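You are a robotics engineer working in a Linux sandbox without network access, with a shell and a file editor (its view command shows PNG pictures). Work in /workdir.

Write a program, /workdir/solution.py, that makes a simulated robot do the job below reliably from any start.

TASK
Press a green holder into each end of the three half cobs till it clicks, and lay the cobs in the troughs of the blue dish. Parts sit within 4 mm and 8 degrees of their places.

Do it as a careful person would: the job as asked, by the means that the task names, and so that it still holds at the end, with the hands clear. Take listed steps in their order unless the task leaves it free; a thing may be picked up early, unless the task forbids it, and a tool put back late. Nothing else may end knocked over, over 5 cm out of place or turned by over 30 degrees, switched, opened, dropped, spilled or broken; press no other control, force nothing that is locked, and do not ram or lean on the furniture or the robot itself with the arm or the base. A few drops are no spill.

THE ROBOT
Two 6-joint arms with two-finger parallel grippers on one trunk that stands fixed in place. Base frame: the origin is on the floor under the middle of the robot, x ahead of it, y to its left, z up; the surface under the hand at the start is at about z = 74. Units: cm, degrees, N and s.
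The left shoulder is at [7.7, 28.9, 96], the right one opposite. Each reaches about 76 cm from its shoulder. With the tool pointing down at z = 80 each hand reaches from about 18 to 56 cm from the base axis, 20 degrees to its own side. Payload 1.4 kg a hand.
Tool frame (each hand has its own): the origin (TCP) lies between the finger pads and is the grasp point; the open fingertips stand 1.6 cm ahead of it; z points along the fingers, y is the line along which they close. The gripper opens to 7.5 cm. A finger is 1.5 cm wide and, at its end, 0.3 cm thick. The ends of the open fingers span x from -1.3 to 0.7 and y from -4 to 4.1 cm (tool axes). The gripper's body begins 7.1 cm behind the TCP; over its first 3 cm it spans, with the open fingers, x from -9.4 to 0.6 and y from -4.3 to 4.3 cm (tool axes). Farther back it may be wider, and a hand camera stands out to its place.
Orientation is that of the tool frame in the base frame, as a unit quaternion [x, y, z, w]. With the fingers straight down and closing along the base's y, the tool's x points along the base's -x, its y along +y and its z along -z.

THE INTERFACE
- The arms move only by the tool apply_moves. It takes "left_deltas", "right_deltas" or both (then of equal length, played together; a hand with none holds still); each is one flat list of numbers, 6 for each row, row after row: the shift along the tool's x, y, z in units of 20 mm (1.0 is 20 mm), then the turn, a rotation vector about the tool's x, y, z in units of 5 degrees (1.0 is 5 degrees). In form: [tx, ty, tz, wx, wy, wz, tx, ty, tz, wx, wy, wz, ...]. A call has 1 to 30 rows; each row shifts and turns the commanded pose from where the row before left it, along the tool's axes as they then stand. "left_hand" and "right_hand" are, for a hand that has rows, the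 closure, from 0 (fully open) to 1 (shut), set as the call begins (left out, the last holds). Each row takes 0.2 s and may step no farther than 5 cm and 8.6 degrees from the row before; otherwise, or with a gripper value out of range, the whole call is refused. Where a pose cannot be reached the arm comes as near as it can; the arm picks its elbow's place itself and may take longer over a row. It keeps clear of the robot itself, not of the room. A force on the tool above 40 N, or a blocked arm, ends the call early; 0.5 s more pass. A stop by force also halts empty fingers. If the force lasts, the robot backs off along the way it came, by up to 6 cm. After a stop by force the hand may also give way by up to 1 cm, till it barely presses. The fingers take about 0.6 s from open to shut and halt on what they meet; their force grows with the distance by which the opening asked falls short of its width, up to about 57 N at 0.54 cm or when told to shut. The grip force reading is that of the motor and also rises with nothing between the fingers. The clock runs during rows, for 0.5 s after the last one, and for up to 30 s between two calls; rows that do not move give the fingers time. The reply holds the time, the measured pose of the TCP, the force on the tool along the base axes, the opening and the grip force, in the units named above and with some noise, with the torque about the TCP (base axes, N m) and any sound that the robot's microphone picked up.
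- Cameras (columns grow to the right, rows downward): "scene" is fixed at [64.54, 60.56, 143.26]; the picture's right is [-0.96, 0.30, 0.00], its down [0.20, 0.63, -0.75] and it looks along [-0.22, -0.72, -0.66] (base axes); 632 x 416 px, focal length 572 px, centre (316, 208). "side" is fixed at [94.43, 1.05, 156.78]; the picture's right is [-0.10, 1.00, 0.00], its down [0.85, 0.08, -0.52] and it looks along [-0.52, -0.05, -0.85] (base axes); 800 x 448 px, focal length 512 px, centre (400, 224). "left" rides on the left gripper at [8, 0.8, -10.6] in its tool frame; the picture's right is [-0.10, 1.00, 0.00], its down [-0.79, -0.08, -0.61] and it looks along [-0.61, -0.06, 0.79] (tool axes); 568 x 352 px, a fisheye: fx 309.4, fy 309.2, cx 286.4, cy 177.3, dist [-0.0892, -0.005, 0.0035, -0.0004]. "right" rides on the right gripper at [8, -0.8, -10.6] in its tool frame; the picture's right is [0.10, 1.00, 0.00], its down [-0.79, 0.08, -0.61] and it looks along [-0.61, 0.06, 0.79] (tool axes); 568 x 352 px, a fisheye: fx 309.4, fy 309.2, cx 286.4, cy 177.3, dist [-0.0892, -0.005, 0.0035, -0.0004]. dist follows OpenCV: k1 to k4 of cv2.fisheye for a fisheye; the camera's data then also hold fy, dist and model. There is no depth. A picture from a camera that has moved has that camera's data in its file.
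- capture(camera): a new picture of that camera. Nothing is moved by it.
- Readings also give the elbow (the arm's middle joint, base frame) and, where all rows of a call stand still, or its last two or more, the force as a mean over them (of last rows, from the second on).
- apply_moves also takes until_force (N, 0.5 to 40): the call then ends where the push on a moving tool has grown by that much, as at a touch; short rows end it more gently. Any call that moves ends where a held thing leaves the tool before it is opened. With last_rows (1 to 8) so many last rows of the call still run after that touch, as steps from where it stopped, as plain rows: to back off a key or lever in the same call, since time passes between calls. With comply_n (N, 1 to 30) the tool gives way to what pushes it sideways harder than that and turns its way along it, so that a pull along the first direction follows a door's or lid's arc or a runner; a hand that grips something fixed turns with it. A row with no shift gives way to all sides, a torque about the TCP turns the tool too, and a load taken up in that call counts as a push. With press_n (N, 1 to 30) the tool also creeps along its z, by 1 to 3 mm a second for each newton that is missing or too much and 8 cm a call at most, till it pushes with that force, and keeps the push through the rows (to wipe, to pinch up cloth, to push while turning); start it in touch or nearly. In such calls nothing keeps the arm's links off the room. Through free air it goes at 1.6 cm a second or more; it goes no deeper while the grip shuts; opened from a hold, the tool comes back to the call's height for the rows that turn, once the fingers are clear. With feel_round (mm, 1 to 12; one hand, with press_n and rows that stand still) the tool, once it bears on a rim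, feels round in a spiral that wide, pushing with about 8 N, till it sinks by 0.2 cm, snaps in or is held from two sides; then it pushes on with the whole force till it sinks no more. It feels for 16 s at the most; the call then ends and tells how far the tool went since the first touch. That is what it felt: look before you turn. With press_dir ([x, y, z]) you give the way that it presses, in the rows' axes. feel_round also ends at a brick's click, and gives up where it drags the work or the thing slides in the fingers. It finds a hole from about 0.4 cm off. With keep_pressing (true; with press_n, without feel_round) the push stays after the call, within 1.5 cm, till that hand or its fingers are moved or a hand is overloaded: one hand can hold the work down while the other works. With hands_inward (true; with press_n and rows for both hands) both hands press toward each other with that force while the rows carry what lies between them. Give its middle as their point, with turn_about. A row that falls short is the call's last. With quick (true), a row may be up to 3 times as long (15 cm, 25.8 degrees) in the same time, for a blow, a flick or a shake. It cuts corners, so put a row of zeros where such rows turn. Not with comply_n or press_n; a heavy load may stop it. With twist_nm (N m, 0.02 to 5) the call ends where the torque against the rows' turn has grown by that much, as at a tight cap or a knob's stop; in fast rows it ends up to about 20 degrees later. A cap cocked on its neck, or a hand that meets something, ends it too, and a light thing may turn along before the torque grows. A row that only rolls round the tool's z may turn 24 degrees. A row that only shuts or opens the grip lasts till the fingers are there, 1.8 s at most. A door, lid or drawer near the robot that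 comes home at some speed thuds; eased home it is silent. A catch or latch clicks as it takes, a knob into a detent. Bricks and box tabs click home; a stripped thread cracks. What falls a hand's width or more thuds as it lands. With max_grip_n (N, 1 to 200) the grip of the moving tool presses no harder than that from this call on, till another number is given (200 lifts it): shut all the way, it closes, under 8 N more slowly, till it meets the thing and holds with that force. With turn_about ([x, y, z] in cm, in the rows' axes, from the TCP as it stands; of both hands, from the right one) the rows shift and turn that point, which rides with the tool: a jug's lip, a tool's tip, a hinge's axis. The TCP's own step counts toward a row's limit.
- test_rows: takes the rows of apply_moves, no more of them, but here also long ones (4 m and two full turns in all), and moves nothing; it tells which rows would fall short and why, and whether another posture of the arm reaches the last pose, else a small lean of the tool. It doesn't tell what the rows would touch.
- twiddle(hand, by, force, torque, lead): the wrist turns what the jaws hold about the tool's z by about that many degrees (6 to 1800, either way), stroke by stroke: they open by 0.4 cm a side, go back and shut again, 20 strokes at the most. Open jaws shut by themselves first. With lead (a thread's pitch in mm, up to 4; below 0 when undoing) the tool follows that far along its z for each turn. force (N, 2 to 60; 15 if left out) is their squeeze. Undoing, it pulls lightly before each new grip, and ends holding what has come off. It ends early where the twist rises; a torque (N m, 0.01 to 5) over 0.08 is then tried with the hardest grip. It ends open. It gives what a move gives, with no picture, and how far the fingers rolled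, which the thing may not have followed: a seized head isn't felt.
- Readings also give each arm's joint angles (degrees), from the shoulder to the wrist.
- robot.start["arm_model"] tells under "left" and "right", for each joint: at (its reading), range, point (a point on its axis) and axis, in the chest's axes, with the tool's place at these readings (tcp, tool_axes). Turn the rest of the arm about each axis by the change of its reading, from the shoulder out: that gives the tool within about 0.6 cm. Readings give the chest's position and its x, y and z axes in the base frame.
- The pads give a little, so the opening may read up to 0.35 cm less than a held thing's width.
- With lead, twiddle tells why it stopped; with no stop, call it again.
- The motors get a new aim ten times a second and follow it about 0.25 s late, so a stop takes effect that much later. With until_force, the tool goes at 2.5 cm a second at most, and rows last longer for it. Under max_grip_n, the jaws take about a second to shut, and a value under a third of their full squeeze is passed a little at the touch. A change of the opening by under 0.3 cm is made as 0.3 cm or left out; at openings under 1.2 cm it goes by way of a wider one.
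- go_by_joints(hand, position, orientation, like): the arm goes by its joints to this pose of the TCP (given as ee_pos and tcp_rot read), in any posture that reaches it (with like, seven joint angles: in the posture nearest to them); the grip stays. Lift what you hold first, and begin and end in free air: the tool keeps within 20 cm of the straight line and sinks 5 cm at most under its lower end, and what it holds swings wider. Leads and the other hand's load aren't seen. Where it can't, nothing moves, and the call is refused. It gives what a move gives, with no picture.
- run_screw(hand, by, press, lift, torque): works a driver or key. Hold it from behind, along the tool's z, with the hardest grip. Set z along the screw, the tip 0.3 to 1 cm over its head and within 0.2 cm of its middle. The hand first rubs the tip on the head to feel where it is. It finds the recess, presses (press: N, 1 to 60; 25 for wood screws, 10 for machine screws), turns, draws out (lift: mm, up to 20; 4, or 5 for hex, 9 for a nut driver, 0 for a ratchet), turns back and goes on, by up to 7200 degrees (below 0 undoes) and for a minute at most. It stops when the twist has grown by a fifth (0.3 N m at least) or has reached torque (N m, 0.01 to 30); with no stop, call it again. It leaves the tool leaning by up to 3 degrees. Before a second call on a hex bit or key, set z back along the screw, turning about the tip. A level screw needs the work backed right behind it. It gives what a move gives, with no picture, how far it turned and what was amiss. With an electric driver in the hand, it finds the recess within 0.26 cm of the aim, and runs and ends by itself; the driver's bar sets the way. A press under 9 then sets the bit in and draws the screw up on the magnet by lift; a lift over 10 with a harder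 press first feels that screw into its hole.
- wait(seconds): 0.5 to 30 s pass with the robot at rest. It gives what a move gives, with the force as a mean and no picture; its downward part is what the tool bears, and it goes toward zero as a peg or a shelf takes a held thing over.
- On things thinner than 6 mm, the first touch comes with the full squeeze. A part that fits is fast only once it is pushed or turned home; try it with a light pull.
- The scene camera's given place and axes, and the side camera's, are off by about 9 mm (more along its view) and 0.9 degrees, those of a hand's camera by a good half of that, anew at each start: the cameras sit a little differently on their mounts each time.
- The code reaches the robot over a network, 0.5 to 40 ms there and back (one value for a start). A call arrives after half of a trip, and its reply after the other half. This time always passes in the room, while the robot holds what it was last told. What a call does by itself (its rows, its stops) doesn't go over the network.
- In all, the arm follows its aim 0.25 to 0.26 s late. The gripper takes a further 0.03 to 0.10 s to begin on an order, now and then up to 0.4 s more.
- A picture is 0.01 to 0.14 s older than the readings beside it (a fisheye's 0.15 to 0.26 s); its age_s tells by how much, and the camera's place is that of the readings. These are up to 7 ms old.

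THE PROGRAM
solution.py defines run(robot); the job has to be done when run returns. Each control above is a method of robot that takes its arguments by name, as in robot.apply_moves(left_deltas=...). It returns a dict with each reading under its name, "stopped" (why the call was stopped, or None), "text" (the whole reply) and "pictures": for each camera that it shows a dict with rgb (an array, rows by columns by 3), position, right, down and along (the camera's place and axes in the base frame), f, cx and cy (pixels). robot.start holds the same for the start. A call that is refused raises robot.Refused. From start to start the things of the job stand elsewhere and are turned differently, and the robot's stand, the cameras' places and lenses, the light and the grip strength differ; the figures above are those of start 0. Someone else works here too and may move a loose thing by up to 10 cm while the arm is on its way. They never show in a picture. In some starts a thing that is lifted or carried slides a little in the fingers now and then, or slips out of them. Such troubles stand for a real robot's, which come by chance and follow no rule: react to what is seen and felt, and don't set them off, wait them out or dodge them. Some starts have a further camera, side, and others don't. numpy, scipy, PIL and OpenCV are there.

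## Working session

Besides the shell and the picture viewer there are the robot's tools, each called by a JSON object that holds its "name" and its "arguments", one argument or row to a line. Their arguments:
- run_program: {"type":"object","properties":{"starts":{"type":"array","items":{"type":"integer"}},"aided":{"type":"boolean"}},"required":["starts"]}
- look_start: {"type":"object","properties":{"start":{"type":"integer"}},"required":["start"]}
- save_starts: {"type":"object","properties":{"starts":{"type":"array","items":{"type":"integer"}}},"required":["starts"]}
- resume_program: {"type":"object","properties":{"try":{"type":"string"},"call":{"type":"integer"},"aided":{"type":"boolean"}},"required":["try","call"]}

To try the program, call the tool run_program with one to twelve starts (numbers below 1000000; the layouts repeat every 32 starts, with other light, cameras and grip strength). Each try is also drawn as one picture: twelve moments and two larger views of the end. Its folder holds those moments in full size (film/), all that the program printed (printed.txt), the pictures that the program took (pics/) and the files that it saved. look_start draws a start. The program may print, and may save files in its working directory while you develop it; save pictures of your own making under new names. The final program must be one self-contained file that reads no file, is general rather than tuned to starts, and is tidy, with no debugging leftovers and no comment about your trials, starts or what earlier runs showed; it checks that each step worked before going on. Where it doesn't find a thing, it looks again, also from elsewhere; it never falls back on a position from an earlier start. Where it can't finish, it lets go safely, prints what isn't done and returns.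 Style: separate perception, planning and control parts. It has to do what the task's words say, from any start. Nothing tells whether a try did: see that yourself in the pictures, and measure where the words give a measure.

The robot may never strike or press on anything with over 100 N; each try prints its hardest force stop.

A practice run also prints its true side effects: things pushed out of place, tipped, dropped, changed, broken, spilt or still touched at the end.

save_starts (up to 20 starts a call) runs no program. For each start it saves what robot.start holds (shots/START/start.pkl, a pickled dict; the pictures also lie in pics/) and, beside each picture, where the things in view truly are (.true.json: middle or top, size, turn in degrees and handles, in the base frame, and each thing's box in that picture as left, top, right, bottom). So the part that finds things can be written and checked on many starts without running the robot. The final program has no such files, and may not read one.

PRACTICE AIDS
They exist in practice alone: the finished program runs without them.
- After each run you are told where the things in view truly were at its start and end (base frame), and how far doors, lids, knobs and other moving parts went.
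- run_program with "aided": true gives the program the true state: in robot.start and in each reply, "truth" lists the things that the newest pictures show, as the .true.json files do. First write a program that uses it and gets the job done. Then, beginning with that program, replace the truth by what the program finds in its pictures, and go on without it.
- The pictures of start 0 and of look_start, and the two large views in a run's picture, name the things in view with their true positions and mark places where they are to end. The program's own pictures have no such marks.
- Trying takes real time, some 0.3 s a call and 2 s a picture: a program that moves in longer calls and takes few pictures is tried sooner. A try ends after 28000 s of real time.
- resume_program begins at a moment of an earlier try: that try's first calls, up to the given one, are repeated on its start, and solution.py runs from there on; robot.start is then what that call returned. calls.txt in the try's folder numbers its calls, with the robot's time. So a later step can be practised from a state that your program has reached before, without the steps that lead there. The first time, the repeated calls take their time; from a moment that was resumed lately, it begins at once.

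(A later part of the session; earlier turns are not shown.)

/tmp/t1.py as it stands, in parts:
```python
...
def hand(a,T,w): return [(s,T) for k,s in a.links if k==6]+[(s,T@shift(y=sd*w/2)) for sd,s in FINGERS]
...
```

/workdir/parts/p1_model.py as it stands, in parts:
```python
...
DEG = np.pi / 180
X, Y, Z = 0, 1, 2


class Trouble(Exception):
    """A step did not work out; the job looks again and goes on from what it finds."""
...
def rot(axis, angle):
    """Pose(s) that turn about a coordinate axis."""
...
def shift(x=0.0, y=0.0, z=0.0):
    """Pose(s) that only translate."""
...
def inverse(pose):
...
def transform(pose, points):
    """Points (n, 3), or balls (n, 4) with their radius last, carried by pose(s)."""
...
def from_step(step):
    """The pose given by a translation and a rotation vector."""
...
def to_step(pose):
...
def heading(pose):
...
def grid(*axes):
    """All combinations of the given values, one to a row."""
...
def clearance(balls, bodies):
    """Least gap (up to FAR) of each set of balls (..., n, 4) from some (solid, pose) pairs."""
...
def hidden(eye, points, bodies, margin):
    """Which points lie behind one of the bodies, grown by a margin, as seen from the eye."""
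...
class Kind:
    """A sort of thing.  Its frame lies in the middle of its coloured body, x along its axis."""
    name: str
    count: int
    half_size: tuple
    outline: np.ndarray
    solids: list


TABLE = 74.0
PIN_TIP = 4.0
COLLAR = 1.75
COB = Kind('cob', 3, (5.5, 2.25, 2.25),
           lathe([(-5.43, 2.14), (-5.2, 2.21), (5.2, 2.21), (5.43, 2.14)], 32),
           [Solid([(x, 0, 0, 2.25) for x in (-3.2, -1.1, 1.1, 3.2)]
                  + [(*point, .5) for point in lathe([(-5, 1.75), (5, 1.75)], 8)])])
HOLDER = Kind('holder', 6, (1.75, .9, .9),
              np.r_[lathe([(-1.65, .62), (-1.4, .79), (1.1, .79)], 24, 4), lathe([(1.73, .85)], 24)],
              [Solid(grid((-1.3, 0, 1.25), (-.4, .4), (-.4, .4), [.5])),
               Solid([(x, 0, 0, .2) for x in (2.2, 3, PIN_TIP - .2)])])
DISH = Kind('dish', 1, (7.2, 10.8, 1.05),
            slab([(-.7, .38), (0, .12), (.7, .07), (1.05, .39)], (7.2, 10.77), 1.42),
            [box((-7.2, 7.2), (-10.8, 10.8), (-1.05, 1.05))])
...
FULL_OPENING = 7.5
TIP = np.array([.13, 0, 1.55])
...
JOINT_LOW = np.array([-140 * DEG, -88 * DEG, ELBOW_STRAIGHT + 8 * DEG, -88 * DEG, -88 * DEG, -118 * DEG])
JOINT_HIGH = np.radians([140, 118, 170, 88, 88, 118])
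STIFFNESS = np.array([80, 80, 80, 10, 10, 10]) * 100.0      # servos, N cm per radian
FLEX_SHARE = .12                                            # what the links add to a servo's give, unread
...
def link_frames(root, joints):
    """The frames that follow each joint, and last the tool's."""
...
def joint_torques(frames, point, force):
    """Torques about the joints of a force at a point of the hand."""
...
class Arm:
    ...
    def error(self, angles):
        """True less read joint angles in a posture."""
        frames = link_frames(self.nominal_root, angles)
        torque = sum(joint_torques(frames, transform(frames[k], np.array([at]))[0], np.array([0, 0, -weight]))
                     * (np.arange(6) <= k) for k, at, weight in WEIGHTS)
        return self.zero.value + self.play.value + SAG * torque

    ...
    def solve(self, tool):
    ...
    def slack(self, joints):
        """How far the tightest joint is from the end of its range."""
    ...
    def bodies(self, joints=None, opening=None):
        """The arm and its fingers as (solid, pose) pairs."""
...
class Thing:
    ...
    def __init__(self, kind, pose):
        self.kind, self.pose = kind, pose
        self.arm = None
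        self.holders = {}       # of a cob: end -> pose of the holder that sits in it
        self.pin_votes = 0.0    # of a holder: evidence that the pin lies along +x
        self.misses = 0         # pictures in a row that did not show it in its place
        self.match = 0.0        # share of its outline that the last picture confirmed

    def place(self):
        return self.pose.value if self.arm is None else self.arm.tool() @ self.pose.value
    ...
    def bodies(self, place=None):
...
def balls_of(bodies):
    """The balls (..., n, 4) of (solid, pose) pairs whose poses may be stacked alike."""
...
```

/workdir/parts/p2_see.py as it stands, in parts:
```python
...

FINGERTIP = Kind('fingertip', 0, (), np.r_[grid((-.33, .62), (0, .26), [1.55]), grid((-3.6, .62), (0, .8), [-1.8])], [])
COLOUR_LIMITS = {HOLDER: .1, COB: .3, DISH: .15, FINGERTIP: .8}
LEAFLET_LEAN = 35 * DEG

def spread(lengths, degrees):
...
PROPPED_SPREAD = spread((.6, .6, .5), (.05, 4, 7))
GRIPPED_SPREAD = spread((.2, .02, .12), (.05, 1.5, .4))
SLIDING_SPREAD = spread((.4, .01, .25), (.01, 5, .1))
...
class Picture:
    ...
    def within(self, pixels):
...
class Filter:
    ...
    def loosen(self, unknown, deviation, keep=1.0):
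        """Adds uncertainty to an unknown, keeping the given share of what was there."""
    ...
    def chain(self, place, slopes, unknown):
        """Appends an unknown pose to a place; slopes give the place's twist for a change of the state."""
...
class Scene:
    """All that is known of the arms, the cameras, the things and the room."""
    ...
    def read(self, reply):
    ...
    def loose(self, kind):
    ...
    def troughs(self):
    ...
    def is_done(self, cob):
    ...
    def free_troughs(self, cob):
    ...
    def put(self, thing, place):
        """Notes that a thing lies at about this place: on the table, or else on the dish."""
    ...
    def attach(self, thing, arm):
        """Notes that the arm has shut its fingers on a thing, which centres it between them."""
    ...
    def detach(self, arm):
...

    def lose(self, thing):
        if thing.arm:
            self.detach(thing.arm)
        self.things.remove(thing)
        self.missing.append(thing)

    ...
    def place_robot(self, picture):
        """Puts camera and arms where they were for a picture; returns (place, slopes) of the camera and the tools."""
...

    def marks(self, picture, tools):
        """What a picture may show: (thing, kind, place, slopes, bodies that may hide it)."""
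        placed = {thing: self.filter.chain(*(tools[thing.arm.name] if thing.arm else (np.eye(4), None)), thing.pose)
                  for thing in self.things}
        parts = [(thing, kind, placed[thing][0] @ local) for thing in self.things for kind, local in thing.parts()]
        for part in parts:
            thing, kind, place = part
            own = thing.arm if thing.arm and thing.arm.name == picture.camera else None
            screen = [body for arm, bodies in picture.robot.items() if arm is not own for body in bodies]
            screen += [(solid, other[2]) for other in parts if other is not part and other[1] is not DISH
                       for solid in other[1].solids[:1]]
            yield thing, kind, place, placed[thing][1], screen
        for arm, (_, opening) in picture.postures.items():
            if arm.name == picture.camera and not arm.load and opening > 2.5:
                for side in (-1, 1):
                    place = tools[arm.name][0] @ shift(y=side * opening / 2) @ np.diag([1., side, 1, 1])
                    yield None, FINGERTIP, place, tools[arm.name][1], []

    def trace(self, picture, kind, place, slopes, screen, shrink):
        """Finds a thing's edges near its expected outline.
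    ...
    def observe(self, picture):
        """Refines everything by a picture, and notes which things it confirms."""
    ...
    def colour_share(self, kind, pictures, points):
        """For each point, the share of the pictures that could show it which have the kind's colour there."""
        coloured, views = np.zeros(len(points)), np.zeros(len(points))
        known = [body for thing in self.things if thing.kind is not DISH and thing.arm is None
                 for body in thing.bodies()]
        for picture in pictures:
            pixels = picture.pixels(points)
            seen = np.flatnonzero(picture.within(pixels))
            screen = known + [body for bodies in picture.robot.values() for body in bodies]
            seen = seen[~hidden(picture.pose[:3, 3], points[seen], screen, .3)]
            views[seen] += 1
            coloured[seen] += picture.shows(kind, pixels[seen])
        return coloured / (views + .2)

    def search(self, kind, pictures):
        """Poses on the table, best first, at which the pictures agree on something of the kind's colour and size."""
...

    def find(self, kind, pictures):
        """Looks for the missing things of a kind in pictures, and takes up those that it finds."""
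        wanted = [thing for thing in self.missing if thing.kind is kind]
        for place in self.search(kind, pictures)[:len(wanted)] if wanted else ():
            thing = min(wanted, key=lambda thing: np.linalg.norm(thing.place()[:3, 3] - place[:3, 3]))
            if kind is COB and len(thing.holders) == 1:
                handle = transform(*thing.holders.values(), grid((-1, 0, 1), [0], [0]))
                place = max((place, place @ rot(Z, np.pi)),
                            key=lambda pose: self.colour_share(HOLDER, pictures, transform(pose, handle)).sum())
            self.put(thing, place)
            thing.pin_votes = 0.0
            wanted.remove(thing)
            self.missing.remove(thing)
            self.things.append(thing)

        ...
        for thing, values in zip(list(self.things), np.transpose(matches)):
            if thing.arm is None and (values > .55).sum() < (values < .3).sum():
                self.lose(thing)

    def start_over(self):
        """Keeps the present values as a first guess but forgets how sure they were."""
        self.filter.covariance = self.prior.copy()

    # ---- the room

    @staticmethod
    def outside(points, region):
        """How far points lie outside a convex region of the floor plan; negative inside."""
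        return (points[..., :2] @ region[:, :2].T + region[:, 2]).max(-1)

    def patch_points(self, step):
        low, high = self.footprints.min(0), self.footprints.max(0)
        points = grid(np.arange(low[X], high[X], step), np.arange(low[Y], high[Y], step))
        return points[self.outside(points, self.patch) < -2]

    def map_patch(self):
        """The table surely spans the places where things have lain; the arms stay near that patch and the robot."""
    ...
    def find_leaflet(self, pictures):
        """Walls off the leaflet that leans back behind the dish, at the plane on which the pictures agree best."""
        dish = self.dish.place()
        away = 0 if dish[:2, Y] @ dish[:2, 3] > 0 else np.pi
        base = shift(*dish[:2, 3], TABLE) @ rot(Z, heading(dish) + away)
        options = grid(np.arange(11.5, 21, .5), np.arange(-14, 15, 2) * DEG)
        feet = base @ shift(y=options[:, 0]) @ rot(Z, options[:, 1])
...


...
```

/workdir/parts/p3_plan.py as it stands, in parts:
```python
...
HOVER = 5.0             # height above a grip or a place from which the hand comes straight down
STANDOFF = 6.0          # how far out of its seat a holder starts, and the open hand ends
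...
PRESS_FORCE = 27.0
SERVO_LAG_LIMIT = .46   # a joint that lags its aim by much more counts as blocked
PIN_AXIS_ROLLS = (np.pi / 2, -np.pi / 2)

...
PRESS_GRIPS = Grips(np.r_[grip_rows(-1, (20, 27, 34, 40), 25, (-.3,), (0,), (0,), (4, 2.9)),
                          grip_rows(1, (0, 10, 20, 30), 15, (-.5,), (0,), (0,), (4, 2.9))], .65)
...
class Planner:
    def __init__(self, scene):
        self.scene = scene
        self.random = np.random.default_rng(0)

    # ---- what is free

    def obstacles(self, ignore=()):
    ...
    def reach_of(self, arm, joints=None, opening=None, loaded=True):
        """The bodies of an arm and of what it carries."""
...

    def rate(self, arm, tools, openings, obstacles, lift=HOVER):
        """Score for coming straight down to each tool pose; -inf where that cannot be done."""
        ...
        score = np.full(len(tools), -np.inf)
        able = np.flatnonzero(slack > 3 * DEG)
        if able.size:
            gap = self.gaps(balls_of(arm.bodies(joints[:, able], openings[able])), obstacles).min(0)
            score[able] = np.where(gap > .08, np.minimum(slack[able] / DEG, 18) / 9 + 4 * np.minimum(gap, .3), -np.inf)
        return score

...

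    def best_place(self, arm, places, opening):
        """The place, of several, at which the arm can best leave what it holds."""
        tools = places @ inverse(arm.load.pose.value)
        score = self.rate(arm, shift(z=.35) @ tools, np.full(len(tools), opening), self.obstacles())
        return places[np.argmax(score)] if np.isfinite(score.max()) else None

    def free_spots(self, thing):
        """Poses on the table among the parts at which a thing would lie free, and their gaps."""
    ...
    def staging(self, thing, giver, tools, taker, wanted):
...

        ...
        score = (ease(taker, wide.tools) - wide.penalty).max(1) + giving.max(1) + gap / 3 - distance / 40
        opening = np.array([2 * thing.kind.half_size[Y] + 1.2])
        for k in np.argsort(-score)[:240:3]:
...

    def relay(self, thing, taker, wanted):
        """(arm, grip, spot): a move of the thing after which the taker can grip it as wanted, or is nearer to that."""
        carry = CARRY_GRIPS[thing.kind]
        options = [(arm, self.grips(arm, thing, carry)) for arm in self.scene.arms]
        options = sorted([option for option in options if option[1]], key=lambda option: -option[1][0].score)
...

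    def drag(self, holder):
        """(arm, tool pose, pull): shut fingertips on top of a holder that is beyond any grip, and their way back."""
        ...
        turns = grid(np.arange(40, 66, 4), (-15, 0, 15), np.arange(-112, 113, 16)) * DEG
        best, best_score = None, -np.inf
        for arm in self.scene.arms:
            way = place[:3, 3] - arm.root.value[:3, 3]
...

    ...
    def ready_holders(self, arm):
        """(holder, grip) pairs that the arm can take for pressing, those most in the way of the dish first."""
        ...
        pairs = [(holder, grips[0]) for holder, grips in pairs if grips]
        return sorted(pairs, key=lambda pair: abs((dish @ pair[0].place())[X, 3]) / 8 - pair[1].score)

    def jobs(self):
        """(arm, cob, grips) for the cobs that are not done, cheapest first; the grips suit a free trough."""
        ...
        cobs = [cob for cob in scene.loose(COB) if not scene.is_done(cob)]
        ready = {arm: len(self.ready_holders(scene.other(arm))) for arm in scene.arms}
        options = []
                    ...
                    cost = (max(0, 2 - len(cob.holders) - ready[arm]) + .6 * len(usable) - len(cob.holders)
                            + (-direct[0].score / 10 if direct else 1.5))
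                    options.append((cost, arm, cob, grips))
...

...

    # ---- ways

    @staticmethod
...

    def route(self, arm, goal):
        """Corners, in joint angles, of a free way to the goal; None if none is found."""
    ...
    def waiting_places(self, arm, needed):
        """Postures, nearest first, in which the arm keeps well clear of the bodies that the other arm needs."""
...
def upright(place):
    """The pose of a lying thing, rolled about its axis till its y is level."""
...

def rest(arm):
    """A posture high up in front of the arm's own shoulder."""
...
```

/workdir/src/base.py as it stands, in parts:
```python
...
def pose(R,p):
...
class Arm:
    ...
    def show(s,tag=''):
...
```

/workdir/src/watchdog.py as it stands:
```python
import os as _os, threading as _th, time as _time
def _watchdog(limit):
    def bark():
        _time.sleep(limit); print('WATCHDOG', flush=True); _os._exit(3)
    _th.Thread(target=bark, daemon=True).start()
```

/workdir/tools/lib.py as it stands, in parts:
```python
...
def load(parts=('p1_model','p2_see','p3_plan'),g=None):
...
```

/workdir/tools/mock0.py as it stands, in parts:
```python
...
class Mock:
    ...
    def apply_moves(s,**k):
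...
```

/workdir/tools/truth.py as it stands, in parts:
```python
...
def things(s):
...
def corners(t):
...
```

View /workdir/runs/011_start14/film.png

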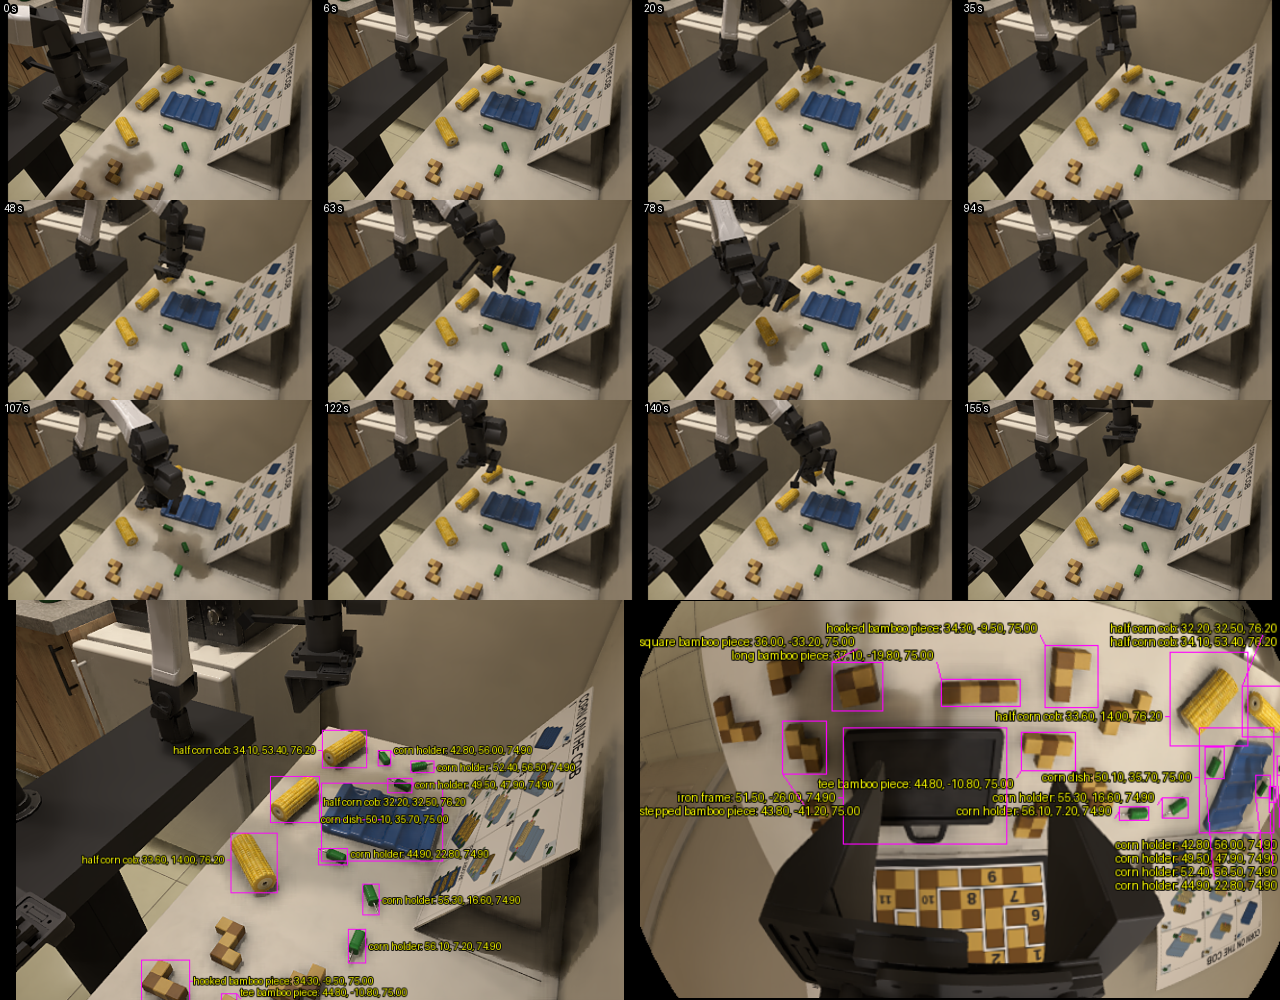

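```bash
cd /workdir && python3 - <<'E'
import re
p=open('parts/p1_model.py').read()
p=p.replace("transform(frames[k], np.array([at]))[0], np.array([0, 0, -weight]))","transform(frames[k], np.array([at]))[..., 0, :], -weight * UP)")
p=p.replace("X, Y, Z = 0, 1, 2\n","X, Y, Z = 0, 1, 2\nUP = np.array([0, 0, 1.0])\n")
p=p.replace("    count: int\n    half_size: tuple\n","    count: int\n    weight: float\n    half_size: tuple\n")
p=p.replace("Kind('cob', 3, (5.5","Kind('cob', 3, 1.7, (5.5").replace("Kind('holder', 6, (1.75","Kind('holder', 6, .1, (1.75").replace("Kind('dish', 1, (7.2","Kind('dish', 1, 0, (7.2")
p=p.replace("        self.match = 0.0        # share of its outline that the last picture confirmed\n","        self.match = 0.0        # share of its outline that the last picture confirmed\n        self.failures = 0\n")
open('parts/p1_model.py','w').write(p)

p=open('parts/p2_see.py').read()
p=p.replace("Kind('fingertip', 0, (), np.r_[grid((-.33, .62), (0, .26), [1.55]), grid((-3.6, .62), (0, .8), [-1.8])], [])","Kind('fingertip', 0, 0, (),\n                 np.r_[grid((-.33, .62), (0, .26), [1.55]), grid((-3.6, .62), (0, .8), [-1.8])], [])")
p=p.replace("LEAFLET_LEAN = 35 * DEG","LEAFLET_LEAN = 30 * DEG")
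a=p.index("    def find(self, kind, pictures):");b=p.index("    # ---- the room")
p=p[:a]+'''    def lacks(self, kind):
        return [thing for thing in self.missing if thing.kind is kind]

    def take_up(self, kind, place, pictures):
        """Supposes that a missing thing, the one that was last nearest, lies at this place."""
        thing = min(self.lacks(kind), key=lambda thing: np.linalg.norm(thing.place()[:3, 3] - place[:3, 3]))
        if len(thing.holders) == 1:
            handle = transform(*thing.holders.values(), grid((-1, 0, 1), [0], [0]))
            place = max((place, place @ rot(Z, np.pi)),
                        key=lambda pose: self.colour_share(HOLDER, pictures, transform(pose, handle)).sum())
        self.put(thing, place)
        thing.pin_votes = 0.0
        self.missing.remove(thing)
        self.things.append(thing)
        return thing

    def find(self, pictures, kinds=(DISH, COB, HOLDER)):
        """Takes up those missing things whose colour and edges the pictures show."""
        for kind in kinds:
            places = self.search(kind, pictures) if self.lacks(kind) and self.dish not in self.lacks(kind)[1:] else []
            while places and self.lacks(kind):
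                supposed = [self.take_up(kind, places.pop(0), pictures) for _ in self.lacks(kind)[:len(places)]]
                covariance = self.filter.covariance.copy()
                self.confirm(pictures, supposed)
                self.filter.covariance = covariance

    def confirm(self, pictures, things):
        """Refines everything by the pictures, and drops those of the things that they do not bear out."""
        matches = []
        for picture in pictures:
            self.observe(picture)
            matches.append([thing.match for thing in things])
        for thing, values in zip(things, np.transpose(matches)):
            if (values > .55).sum() <= (values < .3).sum():
                self.lose(thing)

    def start_over(self):
        """Keeps the present values as a first guess but forgets how sure they were."""
        self.filter.covariance = self.prior.copy()

'''+p[b:]
p=p.replace(" and self.dish not in self.lacks(kind)[1:] else []"," else []")
p=p.replace('''        known = [body for thing in self.things if thing.kind is not DISH and thing.arm is None
                 for body in thing.bodies()]
        for picture in pictures:
            pixels = picture.pixels(points)
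            seen = np.flatnonzero(picture.within(pixels))
            screen = known + [body for bodies in picture.robot.values() for body in bodies]
''','''        for picture in pictures:
            pixels = picture.pixels(points)
            seen = np.flatnonzero(picture.within(pixels))
            placed = self.placed(self.place_robot(picture)[1])
            screen = [body for thing in self.things if thing is not self.dish for body in thing.bodies(placed[thing][0])]
            screen += [body for bodies in picture.robot.values() for body in bodies]
''')
p=p.replace('''    def marks(self, picture, tools):
        """What a picture may show: (thing, kind, place, slopes, bodies that may hide it)."""
        placed = {thing: self.filter.chain(*(tools[thing.arm.name] if thing.arm else (np.eye(4), None)), thing.pose)
                  for thing in self.things}
''','''    def placed(self, tools):
        """The place and slopes of each thing, given those of the tools."""
        return {thing: self.filter.chain(*(tools[thing.arm.name] if thing.arm else (np.eye(4), None)), thing.pose)
                for thing in self.things}

    def marks(self, picture, tools):
        """What a picture may show: (thing, kind, place, slopes, bodies that may hide it)."""
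        placed = self.placed(tools)
''')
open('parts/p2_see.py','w').write(p)

p=open('parts/p3_plan.py').read()
p=p.replace('''    # ---- ways
''','''    # ---- looking

    def view(self, arm, target):
        """A posture from which the arm's camera sees a point, unlike those of its last looks; or None."""
        count = 4000
        azimuth, tilt, roll, distance = self.random.uniform((-np.pi, 5 * DEG, -np.pi, 24), (np.pi, 60 * DEG, np.pi, 58),
                                                            (count, 4)).T
        cameras = (shift(*target) @ rot(Z, azimuth) @ rot(Y, np.pi - tilt) @ rot(Z, roll) @ shift(z=-distance)
                   @ rot(X, -VIEW_ABOVE_FINGERS))
        joints = arm.solve(cameras @ inverse(self.scene.cameras[arm.name].value))
        novelty = np.linalg.norm(joints[:, None, 3:] - np.array(self.looks[arm][-8:])[:, 3:], axis=-1).min(1)
        score = 4 * np.minimum(novelty, .7) - distance / 8 - tilt - self.distance(joints, arm.joints()) / 40
        able = np.flatnonzero((arm.slack(joints) > 8 * DEG) & (abs(joints[:, 5]) < 80 * DEG))
        able = able[np.argsort(-score[able])[:300]]
        other = self.reach_of(self.scene.other(arm))
        balls = balls_of(self.reach_of(arm, joints[able]))
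        roomy = (self.gaps(balls, self.obstacles() + other) > 2.5) & ((balls[..., Z] - balls[..., 3]).min(-1) > LOOK_FLOOR)
        for k in able[roomy]:
            if not hidden(cameras[k, :3, 3], np.array([target]), other, 2).any():
                self.looks[arm].append(joints[k])
                return joints[k]
        return None

    # ---- ways
''')
p=p.replace("        self.random = np.random.default_rng(0)\n","        self.random = np.random.default_rng(0)\n        self.looks = {arm: [rest(arm)] for arm in scene.arms}\n")
p=p.replace("PIN_AXIS_ROLLS = ","VIEW_ABOVE_FINGERS = 12 * DEG\nLOOK_FLOOR = TABLE + 9\nPIN_AXIS_ROLLS = ")
open('parts/p3_plan.py','w').write(p)
E
cat > parts/p4_act.py <<'E'
# ======================================================================================
# Control: moving the arms, and the steps of the job
# ======================================================================================

ROW_UNITS = np.r_[[2.0] * 3, [5 * DEG] * 3]
ROWS_PER_CALL = 30
ROW_TURN = 7.5 * DEG
FREE_PACE, CAREFUL_PACE = 3.2, 1.0      # cm for each row
NO_PUSH = np.zeros(3)
GRIPPED_WIDTHS = {COB: (4.0, 4.9), HOLDER: (1.3, 2.1)}
PIN_LENGTH = PIN_TIP - COLLAR


class Driver:
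    """Plays joint angles on the robot as rows, and keeps the scene's readings up to date."""

    def __init__(self, robot, scene):
        self.robot, self.scene = robot, scene
        self.aims = {arm: arm.readings for arm in scene.arms}       # what is commanded, as readings
        self.goals = {arm: arm.joints() for arm in scene.arms}      # the true joints that this is meant to give
        self.trims = {arm: np.zeros(6) for arm in scene.arms}       # what friction asks for on top

    def capture(self, camera):
        reply = self.robot.capture(camera=camera)
        self.scene.read(reply)
        return self.scene.picture(camera, reply['pictures'][camera])

    def give(self, arm, joints, push=NO_PUSH):
        """How far the joints yield to the load that the hand carries and to a push that it gives."""
        frames = arm.frames(joints)
        local, weight = (arm.load.pose.value[:3, 3], arm.load.kind.weight) if arm.load else (TIP, 0)
        return joint_torques(frames, transform(frames[-1], local[None])[..., 0, :], push + weight * UP) / STIFFNESS

    def aim(self, arm, joints, push=NO_PUSH):
        """The readings to command so that the joints truly stand at these angles while the hand pushes."""
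        bend = FLEX_SHARE * (self.give(arm, joints, push) - self.give(arm, joints))
        aim = joints - arm.error(joints - arm.zero.value) + self.give(arm, joints, push) + bend + self.trims[arm]
        return np.clip(aim, JOINT_LOW, JOINT_HIGH)

    def rows(self, corners, pace):
        """Aims, one for each row, that lead the arms (arm -> aims) through their corners in step."""
        ways = {arm: np.r_[[self.aims[arm]], aims] for arm, aims in corners.items()}
        counts = 1
        for arm, way in ways.items():
            tools = link_frames(arm.nominal_root, np.linspace(way[:-1], way[1:], 9))[-1]
            steps = inverse(tools[:-1]) @ tools[1:]
            turns = np.arccos(np.clip((np.trace(steps, axis1=-2, axis2=-1) - 2) / 2, -1, 1))
            need = np.maximum(np.linalg.norm(steps[..., :3, 3], axis=-1) / pace, turns / ROW_TURN).max(0) * 8
            counts = np.maximum(counts, np.ceil(need).astype(int))
        return {arm: np.concatenate([np.linspace(first, last, count + 1)[1:]
                                     for first, last, count in zip(way, way[1:], counts)]) for arm, way in ways.items()}

    def play(self, corners, pace=CAREFUL_PACE, **options):
        """Moves the arms through aims and lets them come to rest; returns the text of the replies."""
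        paths = self.rows({arm: np.r_[aims, [aims[-1]] * 2] for arm, aims in corners.items()}, pace)
        text = ''
        for first in range(0, len(next(iter(paths.values()))), ROWS_PER_CALL):
            for arm, path in paths.items():
                aims = np.r_[[self.aims[arm]], path[first:first + ROWS_PER_CALL]]
                tools = link_frames(arm.nominal_root, aims)[-1]
                steps = [to_step(step) / ROW_UNITS for step in inverse(tools[:-1]) @ tools[1:]]
                options[arm.name + '_deltas'] = np.ravel(steps).tolist()
                self.aims[arm] = aims[-1]
            reply = self.robot.apply_moves(**options)
            self.scene.read(reply)
            text += reply['text']
            if reply['stopped']:
                for arm in paths:
                    self.resync(arm)
                raise Trouble(reply['stopped'])
        return text

    def resync(self, arm):
        """After a stop the robot aims at the pose that it has."""
        self.aims[arm], self.goals[arm], self.trims[arm] = arm.readings, arm.joints(), np.zeros(6)

    def follow(self, arm, corners, opening=None):
        """Goes through free air by the corners of a way, pausing at each so as not to cut it."""
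        self.trims[arm] = np.zeros(6)
        self.goals[arm] = corners[-1]
        options = {} if opening is None else {arm.name + '_hand': 1 - opening / FULL_OPENING}
        self.play({arm: np.repeat(self.aim(arm, np.array(corners)), 2, 0)[:-1]}, FREE_PACE, **options)
        if np.abs(arm.joints() - corners[-1]).max() > 3 * DEG:
            self.resync(arm)
            raise Trouble(f'the {arm.name} arm did not get to where it was sent')

    def line(self, arm, tool, push=NO_PUSH, pace=CAREFUL_PACE):
        """Takes the tool along a straight line."""
        start = arm.tool(self.goals[arm])
        step = to_step(inverse(start) @ tool)
        shares = np.linspace(0, 1, int(np.linalg.norm(step[:3]) / pace) + 2)[1:]
        joints = arm.solve(np.array([start @ from_step(share * step) for share in shares]))
        if arm.slack(joints).min() < -DEG:
            raise Trouble(f'the {arm.name} arm cannot go straight on')
        self.goals[arm] = joints[-1]
        return self.play({arm: self.aim(arm, joints, push)}, 1.3 * pace)

    def settle(self, arm, tolerance):
        """Trims the aim till the hand, in free air, stands at its goal in spite of the joints' friction."""
        for _ in range(4):
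            goal = self.goals[arm]
            miss = to_step(inverse(arm.tool()) @ arm.tool(goal))
            if np.linalg.norm(miss * (1, 1, 1, 5, 5, 5)) < tolerance:
                return
            self.trims[arm] = np.clip(self.trims[arm] + goal - arm.joints(), -2 * DEG, 2 * DEG)
            self.play({arm: [self.aim(arm, goal)]})

    def grip(self, arm, opening):
        """Sets the fingers; at no opening they squeeze with their full force."""
        self.play({arm: [self.aims[arm]] * 3}, **{arm.name + '_hand': 1 - opening / FULL_OPENING})


class Press:
    """Pushes a holder and a cob together along their axis.

    The joints are soft, so each arm aims beyond its place by what they yield to the force.
    """

    def __init__(self, driver, cob_arm, pin_arm, seat):
        self.driver, self.cob_arm, self.pin_arm = driver, cob_arm, pin_arm
        self.holding = driver.goals[cob_arm]
        self.start = pin_arm.tool(driver.goals[pin_arm])
        self.seat = seat
        self.axis = (cob_arm.load.place() @ seat)[:3, X]
        self.force = 0.0
        self.first_depth = self.aimed_depth = self.depth()

    def depth(self):
        """How deep the pin is in the cob, allowing for the unread bend of the links."""
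        places = []
        for arm, force in ((self.cob_arm, -self.force), (self.pin_arm, self.force)):
            joints = arm.joints()
            bend = FLEX_SHARE * (self.driver.give(arm, joints, force * self.axis) - self.driver.give(arm, joints))
            places.append(arm.tool(joints - bend) @ arm.load.pose.value)
        return (inverse(places[0] @ self.seat) @ places[1])[X, 3] + PIN_LENGTH

    def push(self, force, depth):
        """Aims at a depth and a force; tells whether the holder was heard to click."""
        driver = self.driver
        forces = np.linspace(self.force, force, 3 + int(abs(force - self.force) / 2))[1:, None]
        depths = np.linspace(self.aimed_depth, depth, len(forces) + 1)[1:, None]
        pressing = self.pin_arm.solve(shift(*((depths - self.first_depth) * self.axis).T) @ self.start)
        self.force, self.aimed_depth, driver.goals[self.pin_arm] = force, depth, pressing[-1]
        text = driver.play({self.pin_arm: driver.aim(self.pin_arm, pressing, forces * self.axis),
                            self.cob_arm: driver.aim(self.cob_arm, self.holding, -forces * self.axis)})
        return any(line.startswith('heard') and ('snap' in line or 'click' in line) for line in text.split('\n'))

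    def enter(self):
        """Feeds the pin in with a light push; False if it bears on the cob's face instead."""
        self.push(0, .7)
        for force in (2, 4, 6, 8):
            self.push(force, max(self.depth(), .3) + .1)
            if self.depth() > .75:
                return True
        return False

    def drive_home(self):
        for force in np.arange(self.force + 2, PRESS_FORCE + 4, 2):
            if self.push(force, np.clip(self.depth() + .15, self.aimed_depth, PIN_LENGTH + .1)):
                return True
        return False

    def relax(self):
        self.push(0, self.depth())


class Job:
    """Decides from the state of the scene what comes next, does it, and checks it."""

    def __init__(self, robot):
        self.scene = Scene(robot.start)
        self.planner = Planner(self.scene)
        self.driver = Driver(robot, self.scene)
        self.hunts = 0

    # ---- moving about

    def make_way(self, arm, postures):
        """Sends the other arm aside if it is near any of the postures."""
        planner, other = self.planner, self.scene.other(arm)
        needed = [body for joints in postures for body in planner.reach_of(arm, joints)]
        if clearance(balls_of(planner.reach_of(other)), needed) < 2:
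            for place in planner.waiting_places(other, needed)[:6]:
                way = planner.route(other, place)
                if way is not None:
                    return self.driver.follow(other, way[1:])

    def travel(self, arm, goal, then=(), opening=None):
        """Brings the arm to a posture, with room for those that follow it."""
        self.make_way(arm, [goal, *then])
        way = self.planner.route(arm, goal)
        if way is None:
            self.make_way(arm, [*np.linspace(arm.joints(), goal, 6), *then])
            way = self.planner.route(arm, goal)
        if way is None:
            raise Trouble(f'no free way for the {arm.name} arm')
        self.driver.follow(arm, way[1:], opening)

    def hover(self, arm, tool, opening=None):
        self.travel(arm, arm.solve(shift(z=HOVER) @ tool), [arm.solve(tool)], opening)

    def descend(self, arm, tool):
        for height, tolerance in ((.8, .1), (0, .12)):
            self.driver.line(arm, shift(z=height) @ tool)
            self.driver.settle(arm, tolerance)

    def rise(self, arm):
        """Lifts the hand straight up, as far as the arm allows."""
        tools = shift(z=np.linspace(0, HOVER, 11)) @ arm.tool(self.driver.goals[arm])
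        able = np.cumprod(arm.slack(arm.solve(tools)) > 0).sum()
        if able > 1:
            self.driver.line(arm, tools[able - 1])

    # ---- looking

    def look(self, arm):
        picture = self.driver.capture(arm.name)
        self.scene.observe(picture)
        return picture

    def look_at(self, arm, target):
        """A picture, in a list, of a point from a new side; none if the arm finds no such place."""
        posture = self.planner.view(arm, target)
        way = None if posture is None else self.planner.route(arm, posture)
        if way is None:
            return []
        self.driver.follow(arm, way[1:], None if arm.load else FULL_OPENING)
        return [self.look(arm)]

    def to_rest(self, arm):
        self.travel(arm, rest(arm))

    def survey(self):
        """Finds the dish, then learns the arms' true geometry and the places of all things from views round it."""
        scene, driver = self.scene, self.driver
        pictures = []
        for swing in (0, 20, -15):
            for arm in scene.arms:
                driver.follow(arm, [rest(arm) + (swing * DEG * arm.side, 0, 0, 0, 0, 0)], FULL_OPENING)
            pictures += [driver.capture(camera) for camera in (scene.cameras if swing else scene.fixed)]
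            scene.find(pictures, [DISH])
            if scene.things:
                break
        else:
            raise Trouble('the dish was not found')
        scene.confirm(pictures, [])
        scene.map_patch()
        scene.find_leaflet(pictures)
        for arm in scene.arms:
            for target in scene.around_dish():
                pictures += self.look_at(arm, target)
            self.to_rest(arm)
        scene.find(pictures)
        scene.start_over()
        scene.confirm(pictures, list(scene.things))
        scene.map_patch()
        scene.find_leaflet(pictures)

    def hunt(self):
        """Looks for the missing things: from where the cameras are, then where they were last, then all round."""
        scene = self.scene
        self.hunts += 1
        pictures = [self.driver.capture(camera) for camera in scene.cameras]
        targets = [thing.place()[:3, 3] for thing in scene.missing if thing.place()[Z, 3] > TABLE][:2] * 2
        for target in [None, *targets, *scene.around_dish()]:
            if target is not None:
                arm = min(scene.arms, key=lambda arm: np.linalg.norm(target - arm.root.value[:3, 3]) + 30 * bool(arm.load))
                pictures = pictures[-4:] + (self.look_at(arm, target) or self.look_at(scene.other(arm), target))
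            scene.find(pictures)
            if not scene.missing:
                self.hunts = 0
                break
        scene.confirm(pictures, [])
        scene.map_patch()

    def check_lying(self, arm, thing):
        """Makes sure from close by that a thing still lies where it was seen, and that its neighbours do."""
        scene = self.scene
        scene.unsettle(thing)
        picture = self.look(arm)
        if not thing.match > .7:
            before = thing.place()
            scene.lose(thing)
            scene.find([picture], [thing.kind])
            if thing in scene.missing or np.linalg.norm((thing.place() - before)[:3, 3]) > 1:
                raise Trouble(f'a {thing.kind.name} is not where it was')
            scene.observe(picture)

    def check_held(self, arm):
        """Makes sure that the hand still holds its load, and sees how."""
        thing = arm.load
        low, high = GRIPPED_WIDTHS[thing.kind]
        if not low < arm.opening < high:
            raise Trouble(f'the {arm.name} hand does not hold its {thing.kind.name}')
        self.scene.unsettle(thing)
        self.look(arm)

    # ---- taking and leaving things

    def take(self, arm, thing, grips, grip):
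        """Picks a thing up; returns its roll, in the hand, from the way that it lay."""
        scene, driver = self.scene, self.driver
        thing.failures += 1
        self.hover(arm, upright(thing.place()) @ grip.tool, grip.opening)
        before = thing.place()
        self.check_lying(arm, thing)
        if before[:3, X] @ thing.place()[:3, X] < 0:
            if thing.kind is HOLDER:
                raise Trouble('the holder lies the other way round')
            scene.turn_round(thing)
        tool = upright(thing.place()) @ grip.tool
        if not np.isfinite(self.planner.rate(arm, tool[None], np.array([grip.opening]),
                                             self.planner.obstacles([thing]), leeway=True)[0]):
            raise Trouble(f'no room to grip the {thing.kind.name}')
        self.descend(arm, tool)
        driver.grip(arm, 0)
        scene.attach(thing, arm)
        roll = inverse(upright(thing.place())) @ thing.place()
        self.rise(arm)
        self.check_held(arm)
        thing.failures -= 1
        return roll

    def leave(self, arm, place):
        """Sets the load down at a place, and sees where it has come to lie."""
        scene, driver, thing = self.scene, self.driver, arm.load
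        self.descend(arm, shift(z=.25) @ place @ inverse(thing.pose.value))
        driver.line(arm, place @ inverse(thing.pose.value), push=-.7 * thing.kind.weight * UP)
        scene.detach(arm)
        driver.grip(arm, release_opening(thing))
        self.rise(arm)
        self.check_lying(arm, thing)

    def carry(self, arm, place):
        self.hover(arm, place @ inverse(arm.load.pose.value))
        self.check_held(arm)
        self.leave(arm, place)

    def set_aside(self, arm):
        """Puts the load down on a free spot of the table."""
        spots, gaps = self.planner.free_spots(arm.load)
        distances = np.linalg.norm(spots[:, :3, 3] - arm.load.place()[:3, 3], axis=1)
        place = self.planner.best_place(arm, spots[np.argsort(distances - 6 * gaps)[:600]])
        if place is None:
            raise Trouble(f'no room to put the {arm.load.kind.name} down')
        self.carry(arm, place)

    def drag(self, holder, arm, tool, pull):
        """Draws a holder that no grip reaches nearer, with the shut fingertips on top of it."""
        scene, driver = self.scene, self.driver
        holder.failures += 1
        before = holder.place()
        self.travel(arm, arm.solve(shift(z=3) @ tool), [arm.solve(tool), arm.solve(shift(*pull) @ tool)], FULL_OPENING / 2)
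        self.check_lying(arm, holder)
        tool = shift(*(holder.place() - before)[:3, 3]) @ tool
        driver.grip(arm, 0)
        driver.line(arm, shift(z=.3) @ tool)
        driver.settle(arm, .1)
        for place, force in ((tool, 3), (shift(*pull) @ tool, 3), (shift(*pull) @ tool, 0)):
            driver.line(arm, shift(z=-.15) @ place, push=-force * UP)
        scene.put(holder, shift(*pull) @ holder.place())
        self.rise(arm)
        driver.grip(arm, FULL_OPENING / 2)
        self.check_lying(arm, holder)
        holder.failures -= 1

    def relay(self, thing, taker, grips, givers):
        """Moves a thing so that the taker can grip it, or nearer to that; False if no arm can."""
        move = self.planner.relay(thing, taker, grips, givers)
        if move:
            giver, grip, spot = move
            self.carry(giver, spot @ self.take(giver, thing, grips, grip))
        return bool(move)

    def fetch_holder(self, taker, givers):
        """Brings one more holder to where the taker can grip it for pressing; False if none can be."""
        ready = [holder for holder, _ in self.planner.ready_holders(taker)]
        others = sorted((holder for holder in self.scene.loose(HOLDER) if holder not in ready), key=lambda holder:
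                        np.linalg.norm(holder.place()[:3, 3] - taker.root.value[:3, 3]) + 20 * holder.failures)
        for holder in others:
            if self.relay(holder, taker, PRESS_GRIPS, givers):
                return True
        for holder in others:
            move = self.planner.drag(holder, givers)
            if move:
                self.drag(holder, *move)
                return True
        return False

    # ---- pressing a holder in

    def line_up(self, cob_arm, pin_arm, seat, distance):
        """Looks at cob and holder, and brings the holder onto the cob's axis at a distance from its seat."""
        for arm in (cob_arm, pin_arm):
            self.check_held(arm)
        target = cob_arm.load.place() @ seat @ shift(-distance)
        self.driver.line(pin_arm, target @ inverse(pin_arm.load.pose.value))
        self.driver.settle(pin_arm, .08)

    def press(self, cob_arm, pin_arm):
        scene, driver = self.scene, self.driver
        cob, holder = cob_arm.load, pin_arm.load
        found = self.planner.meeting(cob_arm, pin_arm, [end for end in (-1, 1) if end not in cob.holders])
        if found is None:
            holder.failures += 1
            return self.set_aside(pin_arm if holder.failures < 3 else cob_arm)
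        end, meeting = found
        self.travel(cob_arm, cob_arm.solve(meeting.cob @ inverse(cob.pose.value)))
        apart = cob.place() @ meeting.seat @ shift(-STANDOFF) @ inverse(holder.pose.value)
        way = self.planner.route(pin_arm, pin_arm.solve(apart))
        if way is None:
            raise Trouble('no free way to the cob')
        driver.follow(pin_arm, way[1:])
        self.line_up(cob_arm, pin_arm, meeting.seat, PIN_LENGTH + 1)
        clicked = False
        for sideways in ((0, 0), (0, 0), (.2, 0), (-.2, 0), (0, .2), (0, -.2)):
            self.line_up(cob_arm, pin_arm, meeting.seat @ shift(0, *sideways), PIN_LENGTH + .5)
            press = Press(driver, cob_arm, pin_arm, meeting.seat)
            if press.enter():
                clicked = press.drive_home()
                press.relax()
                break
            press.push(0, -.6)
        if clicked:
            scene.join(cob, end, meeting.seat, pin_arm)
            driver.grip(pin_arm, 3.2)
        else:
            press.push(0, -.6)
        driver.line(pin_arm, cob.place() @ meeting.seat @ shift(-STANDOFF) @ inverse(holder.pose.value))
        if not clicked:
            raise Trouble('the holder did not click in')

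    # ---- the whole job

    def lay(self, arm):
        scene, cob = self.scene, arm.load
        choose = lambda: self.planner.best_place(arm, np.array([trough @ rot(Z, turn) for turn in (0, np.pi)
                                                                for trough in scene.free_troughs(cob)]))
        place = choose()
        if place is None:
            return self.set_aside(arm)
        local = inverse(scene.dish.place()) @ place
        self.hover(arm, place @ inverse(cob.pose.value))
        scene.unsettle(cob)
        self.check_lying(arm, scene.dish)
        self.check_held(arm)
        self.leave(arm, scene.dish.place() @ local)

    def go_on(self, cob_arm):
        """The next step with the cob that an arm holds."""
        pin_arm = self.scene.other(cob_arm)
        if len(cob_arm.load.holders) == 2:
            self.lay(cob_arm)
        elif pin_arm.load:
            self.press(cob_arm, pin_arm)
        elif ready := self.planner.ready_holders(pin_arm):
            self.take(pin_arm, ready[0][0], PRESS_GRIPS, ready[0][1])
        elif not self.fetch_holder(pin_arm, [pin_arm]):
            self.set_aside(cob_arm)

    def begin(self):
        """The next step toward holding a cob, with holders ready for it; False if there is none."""
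        for arm, cob, grips in self.planner.jobs():
            other = self.scene.other(arm)
            free = [hand for hand in self.scene.arms if not hand.load]
            ready = len(self.planner.ready_holders(other)) + bool(other.load)
            direct = self.planner.grips(arm, cob, grips)
            if arm.load:
                self.set_aside(arm)
            elif ready + len(cob.holders) < 2 and self.fetch_holder(other, free):
                pass
            elif not ready and len(cob.holders) < 2:
                continue
            elif direct:
                self.take(arm, cob, grips, direct[min(cob.failures, len(direct) - 1)])
            elif not self.relay(cob, arm, grips, free):
                continue
            return True
        return False

    def step(self):
        """Does the next thing; False when nothing is left to do."""
        scene = self.scene
        for thing in [thing for thing in scene.things if thing.arm is None and thing.misses >= 2]:
            scene.lose(thing)
        cob_arms = [arm for arm in scene.arms if arm.load and arm.load.kind is COB]
        if scene.missing and self.hunts < 2:
            self.hunt()
        elif cob_arms:
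            self.go_on(cob_arms[0])
        elif not self.begin():
            return self.finish()
        return True

    def finish(self):
        """Frees the hands and takes a last look; True if that shows something to be put right."""
        scene = self.scene
        done = [cob for cob in scene.loose(COB) if scene.is_done(cob)]
        for arm in scene.arms:
            if arm.load:
                self.set_aside(arm)
            self.to_rest(arm)
        for camera in scene.cameras:
            scene.observe(self.driver.capture(camera))
        return any(cob.misses >= 2 or not scene.is_done(cob) for cob in done)

    def recover(self):
        """Notes what the hands have lost, and gets them clear of the table and of each other."""
        scene = self.scene
        for arm in scene.arms:
            if arm.load and not GRIPPED_WIDTHS[arm.load.kind][0] < arm.opening < GRIPPED_WIDTHS[arm.load.kind][1]:
                opening = release_opening(arm.load)
                scene.lose(arm.load)
                self.driver.grip(arm, max(opening, arm.opening))
            if arm.tool()[Z, 3] < TABLE + HOVER:
                self.rise(arm)

    def run(self):
        self.survey()
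        troubled = False
        for _ in range(90):
            try:
                if troubled:
                    troubled = False
                    self.recover()
                if not self.step():
                    break
            except Trouble as trouble:
                print('Trouble:', trouble)
                troubled = True
        done = sum(self.scene.is_done(cob) for cob in self.scene.loose(COB))
        print('Done.' if done == COB.count else f'Not done: only {done} of {COB.count} cobs are in their troughs.')


def run(robot):
    Job(robot).run()
E
python3 - <<'E'
p=open('/workdir/parts/p2_see.py').read()
p=p.replace('''    def lose(self, thing):
''','''    def join(self, cob, end, seat, arm):
        """Notes that the holder in an arm's hand now sits in the cob."""
        cob.holders[end] = seat
        self.things.remove(arm.load)
        arm.load = None

    def turn_round(self, cob):
        """Swaps the names of a cob's ends."""
        cob.holders = {-end: rot(Z, np.pi) @ seat for end, seat in cob.holders.items()}
        self.put(cob, cob.place() @ rot(Z, np.pi))

    def unsettle(self, thing):
        """Allows that a thing may have moved a little, so that the next picture places it anew."""
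        self.filter.loosen(thing.pose, SLIDING_SPREAD if thing.arm else NUDGED_SPREAD)

    def lose(self, thing):
''')
p=p.replace("GRIPPED_SPREAD =","NUDGED_SPREAD = spread((.25, .25, .01), (.05, .05, 3))\nGRIPPED_SPREAD =")
p=p.replace('''    def patch_points(self, step):
''','''    def dish_ahead(self):
        """The dish's pose on the table, turned so that its y points away from the robot."""
        dish = self.dish.place()
        return shift(*dish[:2, 3], TABLE) @ rot(Z, heading(dish) + (0 if dish[:2, Y] @ dish[:2, 3] > 0 else np.pi))

    def around_dish(self):
        """Points of the table from whose views all of the parts can be seen."""
        return list(transform(self.dish_ahead(), np.array([(0, -4, 0), (-15, -12, 0), (-16, 3, 0), (0, -12, 0),
                                                           (16, 3, 0), (16, -12, 0), (0, 0, 0)], float)))

    def patch_points(self, step):
''')
p=p.replace('''        dish = self.dish.place()
        away = 0 if dish[:2, Y] @ dish[:2, 3] > 0 else np.pi
        base = shift(*dish[:2, 3], TABLE) @ rot(Z, heading(dish) + away)
''','''        base = self.dish_ahead()
''')
open('/workdir/parts/p2_see.py','w').write(p)
p=open('/workdir/parts/p3_plan.py').read()
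p=p.replace('''    def rate(self, arm, tools, openings, obstacles, lift=HOVER):''','''    def rate(self, arm, tools, openings, obstacles, lift=HOVER, leeway=False):''')
p=p.replace("able = np.flatnonzero(slack > 3 * DEG)\n        if able.size:\n            gap = self.gaps(balls_of(arm.bodies(joints[:, able], openings[able])), obstacles).min(0)\n","able = np.flatnonzero(slack > (0 if leeway else 3 * DEG))\n        if able.size:\n            gap = self.gaps(balls_of(arm.bodies(joints[:, able], openings[able])), obstacles).min(0) + .1 * leeway\n")
p=p.replace('''    def best_place(self, arm, places, opening):''','''    def best_place(self, arm, places):''').replace("np.full(len(tools), opening), self.obstacles())","np.full(len(tools), release_opening(arm.load)), self.obstacles())")
p=p.replace("opening = np.array([2 * thing.kind.half_size[Y] + 1.2])","opening = np.array([release_opening(thing)])")
p=p.replace("def relay(self, thing, taker, wanted):","def relay(self, thing, taker, wanted, givers):").replace("self.grips(arm, thing, carry)) for arm in self.scene.arms]","self.grips(arm, thing, carry)) for arm in givers]")
p=p.replace("def drag(self, holder):","def drag(self, holder, arms):").replace("        best, best_score = None, -np.inf\n        for arm in self.scene.arms:","        best, best_score = None, -np.inf\n        for arm in arms:")
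p=p.replace("abs((dish @ pair[0].place())[X, 3]) / 8 - pair[1].score)","abs((dish @ pair[0].place())[X, 3]) / 8 - pair[1].score\n                      + 2 * pair[0].failures)")
p=p.replace("ready = {arm: len(self.ready_holders(scene.other(arm))) for arm in scene.arms}","ready = {scene.other(arm): len(self.ready_holders(arm)) + 2 * bool(arm.load) for arm in scene.arms}")
p=p.replace("+ (-direct[0].score / 10 if direct else 1.5))","+ (-direct[0].score / 10 if direct else 1.5) + cob.failures / 2)")
p=p.replace('''def rest(arm):''','''def release_opening(thing):
    return 2 * thing.kind.half_size[Y] + 1.1


def rest(arm):''')
open('/workdir/parts/p3_plan.py','w').write(p)
E
cat > tools/build.sh <<'E'
#!/bin/bash
# build.sh [dev|final] [out]
cd /workdir; out=${2:-solution.py}
python3 - "$1" "$out" <<'P'
import sys
s='\n\n'.join(open(f'/workdir/parts/{p}.py').read() for p in('p1_model','p2_see','p3_plan','p4_act'))
if sys.argv[1]=='dev': s+='\n\n'+open('/workdir/src/watchdog.py').read()+open('/workdir/src/dev.py').read()
open(sys.argv[2],'w').write(s)
P
E
chmod +x tools/build.sh
```

```text
(no output)
```

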